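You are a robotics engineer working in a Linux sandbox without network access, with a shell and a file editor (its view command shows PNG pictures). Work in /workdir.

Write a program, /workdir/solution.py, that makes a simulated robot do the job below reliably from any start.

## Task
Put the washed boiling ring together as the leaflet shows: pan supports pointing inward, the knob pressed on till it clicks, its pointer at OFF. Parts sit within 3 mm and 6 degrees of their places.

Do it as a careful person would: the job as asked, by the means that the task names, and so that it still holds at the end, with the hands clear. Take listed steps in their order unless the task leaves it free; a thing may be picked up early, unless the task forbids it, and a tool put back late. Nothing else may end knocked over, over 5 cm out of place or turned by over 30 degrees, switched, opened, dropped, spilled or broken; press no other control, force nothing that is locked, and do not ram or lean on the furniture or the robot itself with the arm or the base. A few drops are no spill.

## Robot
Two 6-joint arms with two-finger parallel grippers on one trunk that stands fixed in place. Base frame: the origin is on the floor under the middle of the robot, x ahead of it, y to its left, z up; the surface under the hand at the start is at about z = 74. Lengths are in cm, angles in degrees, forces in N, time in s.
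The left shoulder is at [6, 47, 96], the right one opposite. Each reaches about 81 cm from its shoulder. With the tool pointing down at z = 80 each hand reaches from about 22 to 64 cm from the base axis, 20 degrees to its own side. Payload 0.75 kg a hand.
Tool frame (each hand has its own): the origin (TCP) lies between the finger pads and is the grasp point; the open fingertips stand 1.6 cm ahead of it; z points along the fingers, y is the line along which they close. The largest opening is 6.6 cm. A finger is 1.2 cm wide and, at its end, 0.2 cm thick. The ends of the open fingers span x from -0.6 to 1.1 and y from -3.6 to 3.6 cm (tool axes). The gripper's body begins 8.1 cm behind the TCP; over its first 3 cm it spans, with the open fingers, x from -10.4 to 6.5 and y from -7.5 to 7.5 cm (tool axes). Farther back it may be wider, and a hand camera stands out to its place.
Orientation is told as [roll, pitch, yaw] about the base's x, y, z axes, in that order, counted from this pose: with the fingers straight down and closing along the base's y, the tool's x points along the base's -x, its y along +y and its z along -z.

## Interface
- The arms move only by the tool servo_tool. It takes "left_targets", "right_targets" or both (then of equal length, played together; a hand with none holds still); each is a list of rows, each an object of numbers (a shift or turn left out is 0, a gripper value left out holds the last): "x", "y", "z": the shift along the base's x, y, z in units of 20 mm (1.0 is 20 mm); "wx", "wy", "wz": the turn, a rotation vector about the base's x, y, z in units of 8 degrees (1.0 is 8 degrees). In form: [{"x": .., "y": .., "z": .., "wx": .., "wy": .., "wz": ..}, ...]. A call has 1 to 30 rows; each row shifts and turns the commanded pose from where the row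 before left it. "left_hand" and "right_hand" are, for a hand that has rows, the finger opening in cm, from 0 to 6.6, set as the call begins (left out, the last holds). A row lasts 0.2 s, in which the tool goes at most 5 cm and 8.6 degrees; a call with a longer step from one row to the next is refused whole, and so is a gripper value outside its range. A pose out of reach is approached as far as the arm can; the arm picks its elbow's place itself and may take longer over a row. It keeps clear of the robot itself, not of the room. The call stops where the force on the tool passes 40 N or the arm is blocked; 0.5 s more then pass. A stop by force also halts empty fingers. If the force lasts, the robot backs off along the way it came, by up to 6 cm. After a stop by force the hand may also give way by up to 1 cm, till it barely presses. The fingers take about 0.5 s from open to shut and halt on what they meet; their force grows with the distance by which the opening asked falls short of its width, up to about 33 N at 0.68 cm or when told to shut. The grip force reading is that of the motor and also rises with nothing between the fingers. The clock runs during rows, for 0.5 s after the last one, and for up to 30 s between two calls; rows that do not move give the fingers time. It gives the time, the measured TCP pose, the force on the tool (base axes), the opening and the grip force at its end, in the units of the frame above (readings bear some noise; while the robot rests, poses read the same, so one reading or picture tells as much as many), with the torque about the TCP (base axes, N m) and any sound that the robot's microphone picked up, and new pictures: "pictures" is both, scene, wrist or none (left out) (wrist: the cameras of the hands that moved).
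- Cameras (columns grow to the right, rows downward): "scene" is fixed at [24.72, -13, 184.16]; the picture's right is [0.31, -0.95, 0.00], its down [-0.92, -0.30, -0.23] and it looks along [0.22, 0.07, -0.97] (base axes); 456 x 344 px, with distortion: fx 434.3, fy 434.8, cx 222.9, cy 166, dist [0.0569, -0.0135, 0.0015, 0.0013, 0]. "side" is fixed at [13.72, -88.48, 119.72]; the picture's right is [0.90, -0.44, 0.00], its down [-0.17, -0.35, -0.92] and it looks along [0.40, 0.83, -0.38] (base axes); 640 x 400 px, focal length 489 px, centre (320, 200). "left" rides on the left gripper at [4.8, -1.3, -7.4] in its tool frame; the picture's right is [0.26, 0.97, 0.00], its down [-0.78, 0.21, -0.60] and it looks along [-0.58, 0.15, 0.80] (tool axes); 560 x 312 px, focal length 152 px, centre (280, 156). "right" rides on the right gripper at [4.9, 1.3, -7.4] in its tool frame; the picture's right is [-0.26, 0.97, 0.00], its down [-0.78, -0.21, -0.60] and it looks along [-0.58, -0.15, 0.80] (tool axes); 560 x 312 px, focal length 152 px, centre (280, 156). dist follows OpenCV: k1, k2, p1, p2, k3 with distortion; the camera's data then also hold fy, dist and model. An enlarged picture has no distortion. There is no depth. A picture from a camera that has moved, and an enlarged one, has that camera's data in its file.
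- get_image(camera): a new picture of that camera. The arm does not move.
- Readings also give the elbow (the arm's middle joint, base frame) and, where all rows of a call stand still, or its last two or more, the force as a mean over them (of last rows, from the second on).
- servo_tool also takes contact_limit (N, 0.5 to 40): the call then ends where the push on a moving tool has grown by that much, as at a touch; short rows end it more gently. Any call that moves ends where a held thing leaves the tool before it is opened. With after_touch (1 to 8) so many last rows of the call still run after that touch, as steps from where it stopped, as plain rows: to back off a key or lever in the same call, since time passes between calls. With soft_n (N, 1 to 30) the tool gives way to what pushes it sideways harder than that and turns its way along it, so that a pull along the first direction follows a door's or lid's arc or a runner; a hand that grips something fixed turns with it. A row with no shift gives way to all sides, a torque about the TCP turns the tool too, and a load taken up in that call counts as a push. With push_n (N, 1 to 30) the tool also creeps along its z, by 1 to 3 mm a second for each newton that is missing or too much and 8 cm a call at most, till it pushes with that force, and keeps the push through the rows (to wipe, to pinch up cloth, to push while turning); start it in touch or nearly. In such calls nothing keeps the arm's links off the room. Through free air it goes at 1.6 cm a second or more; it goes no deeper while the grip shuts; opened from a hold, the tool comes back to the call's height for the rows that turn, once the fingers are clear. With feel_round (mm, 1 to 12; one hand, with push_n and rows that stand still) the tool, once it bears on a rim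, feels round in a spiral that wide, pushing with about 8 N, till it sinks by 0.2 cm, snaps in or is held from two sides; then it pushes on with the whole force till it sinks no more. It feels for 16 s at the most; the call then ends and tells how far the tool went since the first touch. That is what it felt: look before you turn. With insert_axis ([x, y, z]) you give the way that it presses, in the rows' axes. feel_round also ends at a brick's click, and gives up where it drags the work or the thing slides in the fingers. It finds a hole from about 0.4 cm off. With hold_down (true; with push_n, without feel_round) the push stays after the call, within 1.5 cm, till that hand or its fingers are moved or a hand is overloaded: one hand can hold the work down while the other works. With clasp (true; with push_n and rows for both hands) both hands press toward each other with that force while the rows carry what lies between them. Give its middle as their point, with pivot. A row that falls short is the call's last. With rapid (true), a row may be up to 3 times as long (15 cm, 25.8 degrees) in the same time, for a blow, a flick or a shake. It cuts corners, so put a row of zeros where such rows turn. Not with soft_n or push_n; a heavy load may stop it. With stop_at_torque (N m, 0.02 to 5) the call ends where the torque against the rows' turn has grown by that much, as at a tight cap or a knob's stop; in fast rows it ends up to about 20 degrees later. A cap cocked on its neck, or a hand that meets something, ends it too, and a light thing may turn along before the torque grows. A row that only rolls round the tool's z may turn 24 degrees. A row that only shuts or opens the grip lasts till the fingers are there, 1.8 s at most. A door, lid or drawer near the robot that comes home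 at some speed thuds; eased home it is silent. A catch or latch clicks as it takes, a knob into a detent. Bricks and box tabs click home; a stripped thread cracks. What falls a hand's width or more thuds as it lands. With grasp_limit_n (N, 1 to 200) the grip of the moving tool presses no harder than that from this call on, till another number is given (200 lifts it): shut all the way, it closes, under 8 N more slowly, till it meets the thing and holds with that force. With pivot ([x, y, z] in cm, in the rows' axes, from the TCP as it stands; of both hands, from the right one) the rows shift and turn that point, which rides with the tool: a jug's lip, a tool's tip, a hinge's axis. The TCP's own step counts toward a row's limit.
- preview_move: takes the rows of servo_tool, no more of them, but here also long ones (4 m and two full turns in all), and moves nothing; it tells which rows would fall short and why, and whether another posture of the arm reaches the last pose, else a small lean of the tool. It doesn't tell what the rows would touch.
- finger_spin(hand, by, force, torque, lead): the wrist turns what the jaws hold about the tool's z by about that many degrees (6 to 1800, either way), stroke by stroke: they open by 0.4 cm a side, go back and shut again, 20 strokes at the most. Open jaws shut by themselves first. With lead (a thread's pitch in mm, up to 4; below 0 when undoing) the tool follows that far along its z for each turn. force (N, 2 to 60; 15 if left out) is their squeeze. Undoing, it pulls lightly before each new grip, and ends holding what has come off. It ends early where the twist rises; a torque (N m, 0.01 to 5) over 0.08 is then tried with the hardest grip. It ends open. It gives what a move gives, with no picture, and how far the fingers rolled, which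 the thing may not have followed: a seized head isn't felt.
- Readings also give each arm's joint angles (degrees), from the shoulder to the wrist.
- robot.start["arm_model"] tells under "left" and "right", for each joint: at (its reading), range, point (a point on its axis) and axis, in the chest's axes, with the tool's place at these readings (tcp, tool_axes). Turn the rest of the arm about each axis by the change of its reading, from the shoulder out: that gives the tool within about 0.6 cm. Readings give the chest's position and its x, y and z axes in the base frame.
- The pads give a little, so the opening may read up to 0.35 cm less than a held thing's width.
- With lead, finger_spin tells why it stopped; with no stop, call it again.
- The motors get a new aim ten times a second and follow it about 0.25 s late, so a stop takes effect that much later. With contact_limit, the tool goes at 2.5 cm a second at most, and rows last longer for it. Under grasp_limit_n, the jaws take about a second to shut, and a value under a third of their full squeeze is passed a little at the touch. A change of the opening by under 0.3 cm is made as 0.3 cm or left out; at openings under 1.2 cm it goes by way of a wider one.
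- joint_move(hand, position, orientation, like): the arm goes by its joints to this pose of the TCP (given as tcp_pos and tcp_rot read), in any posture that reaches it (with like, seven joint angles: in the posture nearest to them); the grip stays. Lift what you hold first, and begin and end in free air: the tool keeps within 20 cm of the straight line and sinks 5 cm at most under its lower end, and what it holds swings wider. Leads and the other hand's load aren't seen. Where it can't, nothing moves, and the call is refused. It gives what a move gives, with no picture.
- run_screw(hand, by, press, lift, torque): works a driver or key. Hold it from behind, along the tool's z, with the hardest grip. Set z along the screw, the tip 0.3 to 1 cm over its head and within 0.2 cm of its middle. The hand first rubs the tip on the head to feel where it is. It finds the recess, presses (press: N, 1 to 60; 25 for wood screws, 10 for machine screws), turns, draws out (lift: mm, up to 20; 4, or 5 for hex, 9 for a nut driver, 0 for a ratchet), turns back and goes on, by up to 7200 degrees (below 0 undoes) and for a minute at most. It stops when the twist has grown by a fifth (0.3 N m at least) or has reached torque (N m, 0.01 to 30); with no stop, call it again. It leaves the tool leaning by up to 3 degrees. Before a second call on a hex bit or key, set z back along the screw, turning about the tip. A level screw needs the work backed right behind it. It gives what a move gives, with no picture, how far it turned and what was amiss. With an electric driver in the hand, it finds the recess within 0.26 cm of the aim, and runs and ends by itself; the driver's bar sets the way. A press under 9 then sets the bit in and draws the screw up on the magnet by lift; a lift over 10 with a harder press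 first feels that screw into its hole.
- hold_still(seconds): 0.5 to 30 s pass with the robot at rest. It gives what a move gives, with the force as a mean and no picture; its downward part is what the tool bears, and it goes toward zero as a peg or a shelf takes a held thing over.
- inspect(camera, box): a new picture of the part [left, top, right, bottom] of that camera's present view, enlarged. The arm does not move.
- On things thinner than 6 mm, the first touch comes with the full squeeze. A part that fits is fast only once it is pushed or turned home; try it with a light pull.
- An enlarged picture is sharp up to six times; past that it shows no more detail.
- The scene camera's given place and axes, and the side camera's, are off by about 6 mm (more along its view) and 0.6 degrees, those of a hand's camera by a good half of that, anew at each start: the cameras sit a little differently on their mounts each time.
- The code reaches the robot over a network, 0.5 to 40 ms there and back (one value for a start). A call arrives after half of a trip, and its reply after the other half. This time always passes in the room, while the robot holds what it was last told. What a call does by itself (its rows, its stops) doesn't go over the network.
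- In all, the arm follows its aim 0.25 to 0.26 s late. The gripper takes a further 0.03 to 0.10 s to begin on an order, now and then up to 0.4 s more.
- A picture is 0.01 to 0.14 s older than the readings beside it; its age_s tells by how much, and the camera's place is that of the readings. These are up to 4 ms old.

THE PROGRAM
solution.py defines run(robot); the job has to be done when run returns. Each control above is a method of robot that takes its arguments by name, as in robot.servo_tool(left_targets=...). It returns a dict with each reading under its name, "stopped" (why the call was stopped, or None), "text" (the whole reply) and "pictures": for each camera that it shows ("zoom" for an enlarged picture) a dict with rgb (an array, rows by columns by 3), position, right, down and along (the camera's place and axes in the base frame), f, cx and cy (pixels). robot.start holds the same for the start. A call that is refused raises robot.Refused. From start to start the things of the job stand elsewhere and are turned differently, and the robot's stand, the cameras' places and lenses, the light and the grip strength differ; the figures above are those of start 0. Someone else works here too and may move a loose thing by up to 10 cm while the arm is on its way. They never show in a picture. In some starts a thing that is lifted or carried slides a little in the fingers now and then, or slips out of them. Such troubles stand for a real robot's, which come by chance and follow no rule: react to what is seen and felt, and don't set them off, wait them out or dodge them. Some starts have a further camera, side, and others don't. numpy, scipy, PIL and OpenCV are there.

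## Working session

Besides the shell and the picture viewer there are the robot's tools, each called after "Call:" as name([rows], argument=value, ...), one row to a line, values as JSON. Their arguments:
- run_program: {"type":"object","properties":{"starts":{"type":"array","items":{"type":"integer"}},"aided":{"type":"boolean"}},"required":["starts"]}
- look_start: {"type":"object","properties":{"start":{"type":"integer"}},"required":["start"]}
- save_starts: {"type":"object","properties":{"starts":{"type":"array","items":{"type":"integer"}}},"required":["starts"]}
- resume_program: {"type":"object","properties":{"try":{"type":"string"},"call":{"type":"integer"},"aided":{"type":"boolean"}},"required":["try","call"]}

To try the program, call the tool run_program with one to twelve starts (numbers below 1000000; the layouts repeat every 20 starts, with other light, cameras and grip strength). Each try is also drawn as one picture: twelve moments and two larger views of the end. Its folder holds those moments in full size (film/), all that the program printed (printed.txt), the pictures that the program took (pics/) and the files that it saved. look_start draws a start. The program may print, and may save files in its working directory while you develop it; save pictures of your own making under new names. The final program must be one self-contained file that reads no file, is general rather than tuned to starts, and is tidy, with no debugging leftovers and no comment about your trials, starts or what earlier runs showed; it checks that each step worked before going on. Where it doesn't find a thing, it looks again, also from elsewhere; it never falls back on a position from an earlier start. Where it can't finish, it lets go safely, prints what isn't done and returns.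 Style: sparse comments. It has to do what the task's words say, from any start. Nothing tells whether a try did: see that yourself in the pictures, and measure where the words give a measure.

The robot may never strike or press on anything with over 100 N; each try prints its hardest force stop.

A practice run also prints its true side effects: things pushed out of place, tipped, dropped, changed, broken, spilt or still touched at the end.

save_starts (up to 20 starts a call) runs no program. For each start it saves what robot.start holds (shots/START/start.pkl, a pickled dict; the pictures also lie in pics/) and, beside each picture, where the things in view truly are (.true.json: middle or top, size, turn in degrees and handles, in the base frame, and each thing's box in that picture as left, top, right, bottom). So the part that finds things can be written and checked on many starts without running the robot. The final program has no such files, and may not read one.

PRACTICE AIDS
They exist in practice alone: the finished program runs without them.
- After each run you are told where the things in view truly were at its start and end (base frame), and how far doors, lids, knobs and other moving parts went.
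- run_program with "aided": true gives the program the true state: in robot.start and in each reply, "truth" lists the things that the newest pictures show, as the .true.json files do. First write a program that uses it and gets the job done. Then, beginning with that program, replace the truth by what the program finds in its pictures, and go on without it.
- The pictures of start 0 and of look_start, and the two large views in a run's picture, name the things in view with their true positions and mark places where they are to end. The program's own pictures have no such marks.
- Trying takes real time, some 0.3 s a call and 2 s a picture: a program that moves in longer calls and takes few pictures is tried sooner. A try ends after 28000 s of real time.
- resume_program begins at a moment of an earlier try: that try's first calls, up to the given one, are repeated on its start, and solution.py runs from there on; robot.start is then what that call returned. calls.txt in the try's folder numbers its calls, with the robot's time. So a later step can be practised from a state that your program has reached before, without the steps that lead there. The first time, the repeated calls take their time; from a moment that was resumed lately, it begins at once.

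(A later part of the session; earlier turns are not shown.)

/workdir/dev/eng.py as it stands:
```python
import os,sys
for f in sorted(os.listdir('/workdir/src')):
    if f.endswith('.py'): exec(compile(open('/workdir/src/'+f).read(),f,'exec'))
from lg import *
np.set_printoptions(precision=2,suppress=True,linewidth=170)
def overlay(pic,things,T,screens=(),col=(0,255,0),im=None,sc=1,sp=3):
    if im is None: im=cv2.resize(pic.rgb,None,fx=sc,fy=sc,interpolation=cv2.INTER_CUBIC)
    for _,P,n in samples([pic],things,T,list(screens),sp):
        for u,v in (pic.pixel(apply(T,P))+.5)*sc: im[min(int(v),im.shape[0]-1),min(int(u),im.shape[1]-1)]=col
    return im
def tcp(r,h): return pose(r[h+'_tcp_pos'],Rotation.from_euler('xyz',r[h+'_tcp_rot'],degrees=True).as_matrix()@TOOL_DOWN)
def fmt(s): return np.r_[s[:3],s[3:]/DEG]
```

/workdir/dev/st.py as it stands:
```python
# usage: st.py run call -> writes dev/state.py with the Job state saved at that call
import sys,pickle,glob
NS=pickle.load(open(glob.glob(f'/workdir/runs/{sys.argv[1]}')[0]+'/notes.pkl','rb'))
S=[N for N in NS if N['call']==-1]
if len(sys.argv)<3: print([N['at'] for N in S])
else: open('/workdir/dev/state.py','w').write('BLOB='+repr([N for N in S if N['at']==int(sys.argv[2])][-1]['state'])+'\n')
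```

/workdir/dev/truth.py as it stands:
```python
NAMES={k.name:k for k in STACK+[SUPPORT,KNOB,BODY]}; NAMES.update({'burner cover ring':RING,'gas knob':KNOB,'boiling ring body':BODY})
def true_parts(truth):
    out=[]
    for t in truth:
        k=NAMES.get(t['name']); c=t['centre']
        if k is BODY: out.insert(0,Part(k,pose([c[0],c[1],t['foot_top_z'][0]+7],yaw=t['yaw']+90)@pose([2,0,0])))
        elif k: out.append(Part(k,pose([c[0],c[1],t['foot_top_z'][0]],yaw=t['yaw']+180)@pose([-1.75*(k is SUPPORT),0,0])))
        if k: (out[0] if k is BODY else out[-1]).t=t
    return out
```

```bash
cd /workdir; for s in 28 30; do grep -A4 'DROP burner cap' runs/044_start$s/dbg.txt | cut -c1-260; done; grep -B2 'not where' runs/044_start28/dbg.txt runs/044_start32/dbg.txt -h | cut -c1-200; cd dev; python st.py 044_start28; python st.py 044_start30; cat fl.py
```

```text
Looking again: DROP burner cap at [8 17 3].
  anyhow #597 burner cap 1.39 [58 18 75] 169; 1.37 [58 18 76] 165; 1.37 [59 18 75] 168; 1.34 [58 18 76] 164
   body #601 m=0.87 n=850 q=0.66 d[-0.1 -0.2 -0.1 0.3 -0.2 0.1]
   body #605 m=0.85 n=626 q=0.64 d[-0.1 -0.1 -0.0 0.1 0.4 -0.3]
   body #609 m=0.83 n=594 q=0.60 d[0.0 -0.1 -0.1 0.2 -0.4 0.1]
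Looking again: DROP burner cap at [-2 15 2].
  anyhow #713 burner cap 1.36 [47 23 76] 16; 1.35 [47 23 76] 165; 1.33 [47 23 76] 163; 1.32 [47 23 75] 7
   body #717 m=0.85 n=617 q=0.64 d[0.0 -0.0 -0.3 0.3 -0.2 0.2]
   body #722 m=0.87 n=653 q=0.63 d[-0.0 0.2 -0.1 0.4 -0.0 -0.1]
   body #727 m=0.84 n=508 q=0.64 d[-0.2 0.1 0.0 0.0 -0.0 -0.3]
   part #480 m=0.73 n=307 q=0.58/0.58 d[-0.0 -0.1 0.2 -0.2 0.2 0.0] [11.70 17.79 -6.86] tilt 0.2 yaw 101.2  TRUE c[11.86 17.58 -5.30] err[-0.16 0.21 0.14] tilt 0
   see_part FAILED #485 m=0.26 n=163 q=0.03/0.15 WIDE d[-3.8 2.3 0.6 3.1 0.1 -0.0]  TRUE c[19.05 18.68 -5.30] err[-7.36 -0.89 0.14] tilt 0
Looking again: the small flame crown is not where it was.
--
   part #252 m=0.63 n=279 q=0.48/0.48 d[0.1 -0.0 0.1 0.3 -1.8 -0.0] [-4.40 -21.06 -3.65] tilt 164.0 yaw 135.0  TRUE c[-4.10 -21.10 -4.60] err[-0.00 0.08 -0.11] tilt 15
   see_part FAILED #257 m=0.49 n=411 q=0.32/0.32 d[-0.0 0.0 0.1 -0.5 -0.1 0.0]  TRUE c[-4.10 -21.10 -4.60] err[-0.00 0.08 -0.11] tilt 15
Looking again: the large flame crown is not where it was.
--
   part #301 m=0.64 n=287 q=0.48/0.47 d[0.1 0.1 0.1 1.7 -0.4 -0.0] [-4.29 -21.04 -3.69] tilt 164.0 yaw -154.6  TRUE c[-4.10 -21.10 -4.60] err[0.11 0.09 -0.15] tilt 15
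   see_part FAILED #306 m=0.49 n=422 q=0.35/0.35 d[0.1 0.1 -0.1 -0.8 1.0 -0.0]  TRUE c[-4.10 -21.10 -4.60] err[0.11 0.09 -0.15] tilt 15
Looking again: the large flame crown is not where it was.
[2, 45, 62, 64, 108, 125, 155, 176, 208, 228, 234, 260, 278, 308, 328, 334, 375, 392, 422, 441, 446, 474, 485, 511, 528, 560, 578, 584, 609, 609, 621, 621, 631, 631, 641, 641, 651, 651, 661, 661, 671, 671, 681, 681, 691, 691]
[2, 41, 60, 90, 107, 112, 135, 170, 195, 211, 239, 260, 265, 288, 304, 354, 376, 381, 421, 442, 468, 487, 492, 516, 549, 572, 606, 628, 646, 679, 697, 703, 727, 727, 736, 736, 743, 743, 750, 750, 757, 757, 764, 764, 771, 771, 778, 778, 785, 785]
from eng import *
import sys,time
exec(open('truth.py').read())
NS=pickle.load(open(rundir('036_start11')+'/notes.pkl','rb')); d=pickle.loads([N for N in NS if N['call']==-1 and N['at']<430][-1]['state'])
parts=[Part(NAMES[n],T) for n,T,_ in d['parts']]
for p,(n,T,s) in zip(parts,d['parts']): p.seat=s
body=parts[0].pose
for kind in (SMALL,CAP,KNOB,HEAD,LARGE):
  for xy,tilt,az in (((48,32),180,0),((48,32),90,0),((40,33),120,100),((58,30),180,0)):
    T=pose([*xy,74],yaw=az)@kind.resting(pose(rot=turn([0,tilt*DEG,0]))); p=Part(kind,T); t0=time.time()
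    seat=body@(pose(STEM+kind.seat*UP,yaw=90) if kind is KNOB else pose(kind.seat*UP))
    try:
        m=best_move([Planner(p,[seat],[q for q in parts if q.kind is not kind]+[p],body,d['area'])])
        print(kind.name[:9],xy,tilt,m.hand,f'cost {m.cost:.1f} final {m.final} end tilt {tilt_of(m.end):.0f}',m.end[:3,3].round(),'hand',round(180-tilt_of(T@m.turn@m.grip.tips)),round(180-tilt_of(m.end@m.grip.tips)),f'{time.time()-t0:.0f}s')
    except Trouble as e: print(kind.name,xy,tilt,e)
```

```bash
cd /workdir; grep EXAMINE runs/044_start28/dbg.txt | tail -3 | cut -c1-260; grep EXAMINE runs/044_start30/dbg.txt | tail -3 | cut -c1-260; wc -l src/*; cat dev/mk.sh; cat dev/fl.py
```

```text
  EXAMINE #474 small flame crown True 261 m0.80 [56.6 19.5 75.9] 0; 260 m0.79 [56.5 19.5 75.9] 0  TRUE c[11.86 17.58 -5.30] err[-0.23 0.23 -0.02] tilt 0
  EXAMINE #511 small flame crown True 297 m0.74 [63.7 21.1 75.9] 0; 294 m0.71 [63.7 21.1 75.9] 0  TRUE c[19.05 18.68 -5.30] err[-0.17 0.30 -0.01] tilt 0
  EXAMINE #609 burner cap True 193 m0.85 [58.7 17.8 74.8] 177; 192 m0.84 [58.7 17.8 74.8] 177  TRUE c[13.83 15.63 -6.20] err[-0.04 0.26 -0.20] tilt 180
  EXAMINE #572 small flame crown True 202 m0.72 [51.1 29.7 76.0] 86; 201 m0.72 [51.1 29.7 76.0] 86  TRUE c[3.00 22.94 -4.80] err[0.29 -0.11 -0.23] tilt 85
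  EXAMINE #628 small flame crown True 284 m0.76 [39.5 30.2 75.6] 0; 284 m0.77 [39.5 30.2 75.6] 0  TRUE c[-8.47 23.94 -5.30] err[0.13 -0.11 -0.11] tilt 0
  EXAMINE #727 burner cap True 213 m0.86 [47.0 23.1 74.8] 175; 212 m0.85 [47.0 23.1 74.8] 175  TRUE c[-1.43 16.39 -6.20] err[0.07 0.13 -0.07] tilt 180
   78 src/a_head.py
  114 src/b_shapes.py
  190 src/c_models.py
  182 src/d_fit.py
   42 src/e_kin.py
  207 src/f_arm.py
  327 src/g_plan.py
  147 src/h_scene.py
  498 src/i_job.py
 1785 total
#!/bin/bash
# usage: mk.sh [extra files]; builds solution.py from src plus the given dev files
cd /workdir; cat src/*.py > solution.py; for f in "$@"; do cat dev/$f >> solution.py; done
from eng import *
import sys,time
exec(open('truth.py').read())
NS=pickle.load(open(rundir('036_start11')+'/notes.pkl','rb')); d=pickle.loads([N for N in NS if N['call']==-1 and N['at']<430][-1]['state'])
parts=[Part(NAMES[n],T) for n,T,_ in d['parts']]
for p,(n,T,s) in zip(parts,d['parts']): p.seat=s
body=parts[0].pose
for kind in (SMALL,CAP,KNOB,HEAD,LARGE):
  for xy,tilt,az in (((48,32),180,0),((48,32),90,0),((40,33),120,100),((58,30),180,0)):
    T=pose([*xy,74],yaw=az)@kind.resting(pose(rot=turn([0,tilt*DEG,0]))); p=Part(kind,T); t0=time.time()
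    seat=body@(pose(STEM+kind.seat*UP,yaw=90) if kind is KNOB else pose(kind.seat*UP))
    try:
        m=best_move([Planner(p,[seat],[q for q in parts if q.kind is not kind]+[p],body,d['area'])])
        print(kind.name[:9],xy,tilt,m.hand,f'cost {m.cost:.1f} final {m.final} end tilt {tilt_of(m.end):.0f}',m.end[:3,3].round(),'hand',round(180-tilt_of(T@m.turn@m.grip.tips)),round(180-tilt_of(m.end@m.grip.tips)),f'{time.time()-t0:.0f}s')
    except Trouble as e: print(kind.name,xy,tilt,e)
```

```bash
cd /workdir; cat src/a_head.py src/b_shapes.py src/c_models.py
```

```text
"""Puts the boiling ring together: dish, head, large crown, cover ring, small crown, cap, supports, knob.

Edge models of the parts are fitted to the pictures. Poses are 4 x 4 matrices, lengths are in cm.
"""
import copy
from collections import namedtuple
from contextlib import suppress
from functools import cached_property

import cv2
import numpy as np
from scipy.ndimage import grey_closing, grey_dilation
from scipy.spatial import ConvexHull
from scipy.spatial.transform import Rotation

DEG = np.pi / 180
UP = np.array([0., 0., 1.])
TOOL_DOWN = np.diag([-1., 1., -1.])
ALONE = np.eye(4)


def pose(at=(0, 0, 0), rot=None, yaw=0.):
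    T = np.eye(4)
    T[:3, :3] = turn([0, 0, yaw * DEG]) if rot is None else rot
    T[:3, 3] = at
    return T


def turn(vector):
    return Rotation.from_rotvec(np.reshape(vector, (-1, 3))).as_matrix().reshape(np.shape(vector) + (3,))


def inv(T):
    return pose(-T[:3, :3].T @ T[:3, 3], T[:3, :3].T)


def apply(T, points):
    return np.asarray(points, float) @ T[:3, :3].T + T[:3, 3]


def nudge(step):
    return pose(step[:3], turn(step[3:]))


def change(A, B):
    """Shift and rotation vector that lead from A to B, in A's axes."""
    D = inv(A) @ B
    return np.r_[D[:3, 3], Rotation.from_matrix(D[:3, :3]).as_rotvec()]


def spread(shift, tilt, yaw=None):
    """Covariance of a pose from standard deviations in cm and degrees."""
    angles = np.r_[np.broadcast_to(tilt, 2), np.max(tilt) if yaw is None else yaw]
    return np.diag(np.r_[np.broadcast_to(shift, 3), angles * DEG] ** 2)


def carried(cov, T):
    """Covariance of X @ T from that of X."""
    R, t = T[:3, :3].T, T[:3, 3]
    A = np.block([[R, R @ np.cross(t, np.eye(3))], [np.zeros((3, 3)), R]])
    return A @ cov @ A.T


def yaw_of(T):
    return np.arctan2(T[1, 0], T[0, 0]) / DEG


def tilt_of(T):
    return np.arccos(np.clip(T[2, 2], -1, 1)) / DEG


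def wrap(angle):
    return (angle + 180) % 360 - 180


def norm(v):
    return np.linalg.norm(v, axis=-1)


# ---------------------------------------------------------------- shapes

def along_lines(lines, step):
    """Points and tangents along straight lines; step(point) is the spacing wanted there."""
    a, b = np.reshape(lines, (-1, 2, 3)).transpose(1, 0, 2)
    count = np.maximum(1, np.round(norm(b - a) / step((a + b) / 2))).astype(int)
    line = np.repeat(np.arange(len(a)), count)
    t = (np.arange(len(line)) - (np.cumsum(count) - count)[line] + .5) / count[line]
    return a[line] + t[:, None] * (b - a)[line], ((b - a) / norm(b - a)[:, None])[line]


class Lathe:
    """A solid of revolution from its closed (radius, height) outline; soft lists corners that show no edge."""

    def __init__(self, outline, at=(0, 0, 0), soft=()):
        self.outline, self.at, self.soft = np.array(outline, float), np.array(at, float), soft

    def edges(self, eye, step):
        e = eye - self.at
        found, lines = [], []
        for i, ((r, z), (r2, z2)) in enumerate(zip(self.outline, np.roll(self.outline, -1, 0))):
            if r > 0 and i not in self.soft:
                n = max(8, int(2 * np.pi * r / step(self.at + z * UP)))
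                a = (np.arange(n) + .37 * i) * 2 * np.pi / n
                found.append((np.c_[r * np.cos(a), r * np.sin(a), z + 0 * a] + self.at,
                              np.c_[-np.sin(a), np.cos(a), 0 * a]))
            if z2 - z > .25 and r > 0:
                c = (r + (r2 - r) / (z2 - z) * (e[2] - z)) / max(norm(e[:2]), 1e-6)
                for a in np.arctan2(e[1], e[0]) + np.array([1, -1]) * np.arccos(c) if abs(c) < .95 else ():
                    out = np.array([np.cos(a), np.sin(a), 0])
                    lines.append([self.at + r * out + z * UP, self.at + r2 * out + z2 * UP])
        return found + ([along_lines(lines, step)] if lines else [])

    def hides(self, points, rays):
        p = points - self.at
        hit = np.zeros(len(p), bool)
        for (r, z), (r2, z2) in zip(self.outline, np.roll(self.outline, -1, 0)):
            if abs(z2 - z) < 1e-3:
                t = (z - p[:, 2]) / (rays[:, 2] + 1e-12)
                radius = norm(p[:, :2] + t[:, None] * rays[:, :2])
                hit |= (t > .006) & (t < 1) & (radius > min(r, r2)) & (radius < max(r, r2))
            elif r or r2:
                k = (r2 - r) / (z2 - z)
                m, n = r + k * (p[:, 2] - z), k * rays[:, 2]
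                a = (rays[:, :2] ** 2).sum(1) - n * n + 1e-12
                b = (p[:, :2] * rays[:, :2]).sum(1) - m * n
                disc = b * b - a * ((p[:, :2] ** 2).sum(1) - m * m)
                for sign in (1, -1):
                    t = (-b + sign * np.sqrt(np.abs(disc))) / a
                    h = p[:, 2] + t * rays[:, 2]
                    hit |= (disc > 0) & (t > .006) & (t < 1) & (h > min(z, z2)) & (h < max(z, z2))
        return hit


class Block:
    """The convex hull of some points; lines, if given, are the only edges that it shows."""

    def __init__(self, points, lines=None):
        points = np.array(points, float)
        hull = ConvexHull(points)
        self.planes = np.unique(hull.equations.round(5), axis=0)
        if lines is None:
            lines = [points[np.delete(hull.simplices[i], k)] for i in range(len(hull.simplices)) for k in range(3)
                     if hull.neighbors[i, k] > i
                     and hull.equations[i, :3] @ hull.equations[hull.neighbors[i, k], :3] < .97]
        self.lines = lines

    def edges(self, eye, step):
        return [along_lines(self.lines, step)] if len(self.lines) else []

    def hides(self, points, rays):
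        room = -(points @ self.planes[:, :3].T + self.planes[:, 3]) - .01
        speed = rays @ self.planes[:, :3].T + 1e-12
        t = room / speed
        return np.where(speed < 0, t, 0).max(1).clip(0) < np.where(speed > 0, t, 1).min(1).clip(None, 1)


class Paint:
    """Closed outlines on a level face."""

    def __init__(self, outlines, z):
        self.lines = [[(*a, z), (*b, z)] for o in outlines for a, b in zip(o, np.roll(o, -1, 0))]

    def edges(self, eye, step):
        return [along_lines(self.lines, step)]

    def hides(self, points, rays):
        return np.zeros(len(points), bool)


def box(xs, ys, zs):
    return [(x, y, z) for x in xs for y in ys for z in zs]


def circle(x, y, r, n=12):
    return [(x + r * np.cos(a), y + r * np.sin(a)) for a in np.arange(n) * 2 * np.pi / n]


def edge_points(things, eye, step):
    """Edge samples of [(shapes, pose), ...], in the frame that these poses share."""
    found = [(apply(T, p), t @ T[:3, :3].T) for shapes, T in things for shape in shapes
             for p, t in shape.edges(apply(inv(T), eye), lambda q: step(apply(T, q)))]
    return np.vstack([p for p, _ in found]), np.vstack([t for _, t in found])


def hidden(things, points, eye):
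    hit = np.zeros(len(points), bool)
    for shapes, T in things:
        local, local_eye = apply(inv(T), points), apply(inv(T), eye)
        for shape in shapes:
            hit[~hit] = shape.hides(local[~hit], local_eye - local[~hit])
    return hit



# ---------------------------------------------------------------- the things
# The body's frame has its origin on the deck under the burner, x away from the knob, z up.
# A part's frame has its origin under its middle; x is where a nose or a pointer points.

TABLE = -7.
OPEN = 6.6
STEM = np.array([-15.8, 0, 0])
SOCKETS = [pose(yaw=a) @ pose([11.77, 0, 0], yaw=180) for a in (45, -45, 135, -135)]
TIPS = pose([.36, 0, 1.5])


def finger_shapes(gap):
    """The fingers in the frame of their tips."""
    shapes = []
    for side in (1, -1):
        def at(x, y, z):
            return x, side * (y + gap / 2), z
        a, b, c, d, e = at(.5, 0, 0), at(.5, .17, 0), at(-.5, 0, 0), at(1.43, 2.23, -4.6), at(-2.13, .46, -4.6)
        shapes.append(Block([a, b, c, d, e, at(1.43, .46, -4.6), at(-.5, .17, 0), at(-2.13, 2.23, -4.6)],
                            [(a, b), (a, c), (b, d), (c, e)]))
        root = (1.4, -4.2), (2.3, -5.2), (2.4, -6.2), (1.7, -8), (-3.5, -8), (-3.3, -6), (-2, -4.2)
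        shapes.append(Block([at(x, y, z) for x, z in root for y in (.45, 2.65)], []))
    return shapes


def hand_balls(gap):
    """Balls (x, y, z, radius) that cover the hand, in the frame of its tips."""
    finger = [(.4, .08, -.1, .1), (-.4, .08, -.1, .1), (.35, .4, -1.1, .35), (-.55, .4, -1.1, .35),
              (.45, .75, -2.5, .6), (-.85, .75, -2.5, .6), (.5, 1.3, -4.3, 1), (-1.1, 1.3, -4.3, 1),
              (1, 1.5, -6.1, 1.5), (-2, 1.5, -6.7, 1.6)]
    rail = [(x, y, -10.8, 1.8) for x in (.9, -1.9) for y in (-6.2, -3.1, 0, 3.1, 6.2)]
    cameras = [(4.8, 1.1, -9.6, 1.5), (4.8, -1.1, -9.6, 1.5), (-10.3, 0, -12.4, 3), (-7, 0, -14, 2.6)]
    return np.array([(x, s * (y + gap / 2), z, r) for x, y, z, r in finger for s in (1, -1)]
                    + rail + cameras + [(0, 0, -15.5, 4.3), (0, 0, -21.5, 4.8)])


def body_shapes():
    rim = [(-18.88, -12.96, -.18), (12.96, -12.96, -.18), (12.96, 12.96, -.18), (-18.88, 12.96, -.18)]
    strokes = [[(STEM[0] + a, y + b) for a, b in ((-.37, -.055), (-.37, .055), (.37, .055), (.37, -.055))]
               for y in (3.93, 3.245, -2.58, -3.095, -3.395, -4.605, -5.12)]
    shapes = [Block(box((-18.88, 12.96), (-12.96, 12.96), (-6, -.18)), list(zip(rim, rim[1:] + rim[:1]))),
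              Lathe([(3.2, 0), (3.2, 1.63), (2.92, 1.98), (2.22, 1.98), (2.14, 1.8), (2.14, 0)], soft=(0, 5)),
              Lathe([(0, 0), (.29, 0), (.29, 1.25), (.2, 1.47), (0, 1.47)], STEM),
              Paint(strokes + [circle(STEM[0], 2.3, .235), circle(STEM[0], 4.53, .38),
                               circle(STEM[0], 4.53, .28), circle(0, 0, .355)], 0)]
    for socket in SOCKETS:
        for yaw, d, w in ((0, 2.58, 1.08), (180, 2.58, 1.08), (90, 1.08, 2.58), (270, 1.08, 2.58)):
            lines = apply(socket @ pose(yaw=yaw), [[(d + t, -w - t, z), (d + t, w + t, z)] for t, z in
                                                   ((0, -.04), (0, .53), (.2, .85), (.41, .85), (.41, -.04))])
            shapes.append(Block(lines.reshape(-1, 3), lines))
    return shapes


def support_shapes():
    outline = [(-2.2, 1.12), (-2.2, 7.89), (-1.8, 8.3), (6, 8.3), (6, 7.44), (2.18, 5.83), (2.18, 1.12)]
    upright, nose = outline[:3] + [(2.18, 8.3), outline[6]], [(2.1, 8.3), *outline[3:6], (2.1, 5.83)]
    faces = -.39, .39
    lines = [[(x, y, z), (x2, y, z2)] for (x, z), (x2, z2) in zip(outline, outline[1:] + outline[:1])
             for y in faces] + [[(x, y, z) for y in faces] for x, z in outline]
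    return [Block(box((-2.5, 2.5), (-1.01, 1.01), (-.03, 1.12))),
            Block([(x, y, z) for x, z in upright for y in faces], lines),
            Block([(x, y, z) for x, z in nose for y in faces], [])]


def lump(z0, z1, radius=0., half=(0, 0), at=np.eye(4)):
    """Room that a thing takes up: an upright prism with a rounded rectangle as its plan."""
    return at @ pose([0, 0, (z0 + z1) / 2]), np.array([*half, (z1 - z0) / 2]), radius


class Grip:
    """Where the fingertips are on a part, how wide it is there, and how far they open for it."""

    def __init__(self, tips, width, gap, cost=0.):
        self.tips, self.width, self.gap, self.cost = tips, width, gap, cost


def grips(at, depth, width, spare, yaws=(0, 180), leans=range(-56, 36, 7), cost=0., roll=0):
    """Fingers closing across a point of a part, leaning about their closing line."""
    return [Grip(pose(at, Rotation.from_euler('XZY', [roll, yaw, lean], degrees=True).as_matrix() @ TOOL_DOWN)
                 @ pose([0, 0, depth]), width, min(width + spare, OPEN), cost) for yaw in yaws for lean in leans]


def wall_grips(inner, outer, low, spare):
    """Across the wall of a ring, the fingers' lowest corner at the height low."""
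    return [grip for lean in range(-49, 36, 7) for grip in
            grips((0, (inner + outer) / 2, low + .3 * np.cos(lean * DEG) + .5 * abs(np.sin(lean * DEG))), .3,
                  outer - inner, spare, leans=[lean], cost=(lean / 40) ** 2)]


def support_grips():
    """By the faces; by the edges, below the nose; and for a support on its side, across the nose."""
    faces = grips((.5, 0, 6.8), 1, .8, 2.2) + grips((-1, 0, 7.3), .6, .8, 2.2, leans=(-56, -49, -42), cost=1.5)
    for grip in faces:
        # From over the nose the hand's camera can't see the foot.
        grip.cost += 1.2 * np.exp(-((apply(grip.tips, (4.4, 0, -8.9))[0] - 2.5) / 4.5) ** 2)
    return (faces + grips((0, 0, 2.2), .25, 4.4, 2, (90, 270), (-39, 33))
            + grips((0, 0, 2.7), .6, 4.4, 2, (90, 270), (-45, -51, -57), -.6)
            + grips((0, 0, 4.3), .25, 4.4, 2, (90, 270), (-135, -120, -95, -72, -65, -58, 40, 47, 65, 90, 115), .3)
            + grips((3.6, 0, 7.4), .05, 1.8, 2, (11, 191), (-45, -30, 0, 30), 1.5, 90)
            + grips((3.6, 0, 7.4), .05, 1.8, 2, (-11, 169), (-45, -30, 0, 30), 1.5, -90))


def steep_grips(at, depth, width, yaws=(0,)):
    """From the side or from below, for a part that has toppled."""
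    return grips(at, depth, width, 1.8, yaws, [s * a for a in (70, 85, 100, 112, 120, 128, 136) for s in (1, -1)], .5)


class Kind:
    """core: points that show its colour; seat: height of its place; entry: height at which it meets its guide;
    weight: in N; ledge: whether a fingertip comes down on the guide; steep: further grips for when it has toppled;
    ups: what may point up when it is let go on its way back from there."""

    def __init__(self, name, shapes, lumps, grips=(), core=(), colour=None, seat=0., entry=0., weight=0.,
                 ledge=False, is_round=True, steep=(), ups=None, least_score=1.12):
        self.name, self.shapes, self.lumps, self.grips, self.colour = name, shapes, lumps, grips, colour
        self.seat, self.entry, self.weight, self.ledge, self.is_round = seat, entry, weight, ledge, is_round
        self.steep, self.least_score = list(steep), least_score
        self.core = np.array([(x, y, core[1]) for x, y in circle(0, 0, core[0])] if is_round else core)
        self.clouds = [apply(T, [(x + u, y + v, z) for x, y, z in box(*np.outer(half, (-1, 0, 1)))
                                 for u, v in circle(0, 0, radius, 12)]) for T, half, radius in lumps]
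        self.points = np.unique(np.vstack(self.clouds).round(3), axis=0)
        self.balls = np.pad(self.points, ((0, 0), (0, 1)))
        self.middle = (self.points.min(0) + self.points.max(0)) / 2
        self.radius = norm(self.points - self.middle).max()
        ups = ups or [(x, y, 1) for a in (20, 35, 50, 60, 68, 76) for x, y in
                      circle(0, 0, np.tan(a * DEG), 1 if is_round else 12)]
        self.rests = [self.resting(pose(rot=Rotation.align_vectors([UP], [up])[0].as_matrix())) for up in (UP, *ups)]

    def resting(self, T):
        """The pose, shifted so that the part stands on the plane z = 0 with its middle over the origin."""
        return pose(-np.r_[apply(T, self.middle)[:2], apply(T, self.points)[:, 2].min()]) @ T

    def tumbles(self):
        """Poses with the middle at the origin that cover all ways of lying."""
        count = np.arange(60 if self is RING else 120)
        angles = np.c_[count * 137.5, np.arccos(1 - count / 59.5) / DEG]
        return [pose(rot=Rotation.from_euler('ZYZ', [*pair, yaw], degrees=True).as_matrix()) @ pose(-self.middle)
                for pair in angles for yaw in range(0, 360, 360 if self.is_round else 24)]

    def let_go(self, held):
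        """The height down to which the hand can bring the part."""
        return self.entry + .05 - apply(inv(held), box((-.5, .5), (0,), (0,)))[:, 2].min() if self.ledge else self.seat

    def doubt(self, T, cov):
        """Covariance of the pose T from one in level axes; a round part's turn about its own axis is left out."""
        keep = np.r_[np.ones(5), .001 if self.is_round else 1]
        return carried(cov, pose(rot=T[:3, :3])) * np.outer(keep, keep)


BODY = Kind('body', body_shapes(),
            [lump(TABLE, 0, half=(16, 13), at=pose([-3, 0, 0])), lump(0, 2, 3.2), lump(0, 1.5, .3, at=pose(STEM))]
            + [lump(0, .85, half=(3, 1.5), at=socket) for socket in SOCKETS], core=[STEM], is_round=False)
DISH = Kind('drip dish',
            [Lathe([(3.3, 0), (4.5, 0), (8.2, .7), (8.2, 1.8), (7.9, 1.8), (7.9, .9), (4.5, .25), (3.3, .25)],
                   soft=(0, 1, 6))],
            [lump(0, 1.8, 8.2)], wall_grips(7.9, 8.2, 1, 1.8), (6, .5), 'dark', 0, 2, 1.4, least_score=.97)
HEAD = Kind('burner head',
            [Lathe([(0, 0), (2.05, 0), (2.05, 1.8), (5.2, 1.8), (5.2, 2.4), (3.3, 2.4), (3.3, 3.2), (3.13, 3.4),
                    (2.9, 3.4), (2.9, 2.4), (1.3, 2.4), (1.3, 4.8), (1.13, 5), (.79, 5), (0, 5)], soft=(2, 9))],
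            [lump(0, 3.4, 5.2), lump(3.4, 5, 1.3)], grips((0, 0, 4), .7, 2.6, 1.8, (0,)), (4, 2), 'grey', .4, 2, 1.5,
            steep=steep_grips((0, 0, .7), .5, 4.1))
LARGE = Kind('large flame crown',
             [Lathe([(3.4, 0), (5.2, 0), (5.2, .7), (5.12, 1.6), (3.75, 1.6), (3.75, 2.05), (3.61, 2.2), (3.4, 2.2)])],
             [lump(0, 2.2, 5.2)], wall_grips(3.4, 5.2, .75, 1.5), (4.3, 1.2), 'brass', 2.8, 3.8, 3, ledge=True,
             steep=steep_grips((0, 4.3, .7), .3, 1.8, (0, 180)))
RING = Kind('cover ring', [Lathe([(3.82, 0), (5.5, 0), (5.5, .77), (3.82, .85)])],
            [lump(0, .9, 5.5)], wall_grips(3.82, 5.5, .25, 1.6), (4.65, .5), 'dark', 4.42, 5, 2.1, ledge=True)
SMALL = Kind('small flame crown',
             [Lathe([(1.37, 0), (2.1, 0), (2.1, 2.4), (2.3, 2.5), (2.3, 2.9), (2.3, 3.4), (1.37, 3.4)], soft=(2, 4))],
             [lump(0, 3.4, 2.3)], grips((0, 0, 3), .45, 4.6, 1.6, (0,)), (1.75, 2.8), 'brass', 2.8, 5.4, .6,
             steep=steep_grips((0, 0, 1.1), .45, 4.35))
CAP = Kind('burner cap',
           [Lathe([(0, 0), (1.25, 0), (1.25, .72), (2.5, .72), (2.5, 1.48), (1.9, 1.63), (0, 1.7)], soft=(2, 5))],
           [lump(0, 1.7, 2.5)], grips((0, 0, 1), .55, 5, 1.6, (0,)), (1.5, 1.1), 'dark', 5.5, 6.2, .5,
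           steep=steep_grips((0, 0, .85), .3, 5))
SUPPORT = Kind('pan support', support_shapes(),
               [lump(0, 1.1, half=(2.5, 1)), lump(1.1, 8.3, half=(2.2, .4)),
                lump(6.4, 8.3, half=(1.9, .4), at=pose([4.1, 0, 0]))], support_grips(),
               box((-1.3, 1.3), (0,), (.6, 3, 5.5, 7.5)) + [(3, 0, 7.4), (5, 0, 7.8)], 'dark', 0, .85, 2.9,
               is_round=False, ups=[(0, 12, -1), (0, -12, -1)])
KNOB = Kind('knob',
            [Lathe([(0, 0), (1.9, 0), (1.9, .7), (0, .7)]), Block(box((-1.81, 1.81), (-.63, .63), (.7, 2.1))),
             Paint([[(.3, -.17), (.3, .17), (1.64, .17), (1.64, -.17)]], 2.19)],
            [lump(0, 2.2, 1.9)],
            grips((0, 0, 1.5), .45, 1.3, 1.8) + grips((0, 0, 1.5), .45, 3.6, 1.8, (90, 270), cost=.5),
            [(0, 1.3, .5), (0, -1.3, .5), (-1.2, 0, 1.5), (-.5, 0, 1.5)], 'red', .1, 1.5, .2, is_round=False,
            steep=steep_grips((0, 0, .35), .35, 3.8, range(0, 360, 30)))
STACK = [DISH, HEAD, LARGE, RING, SMALL, CAP]
```

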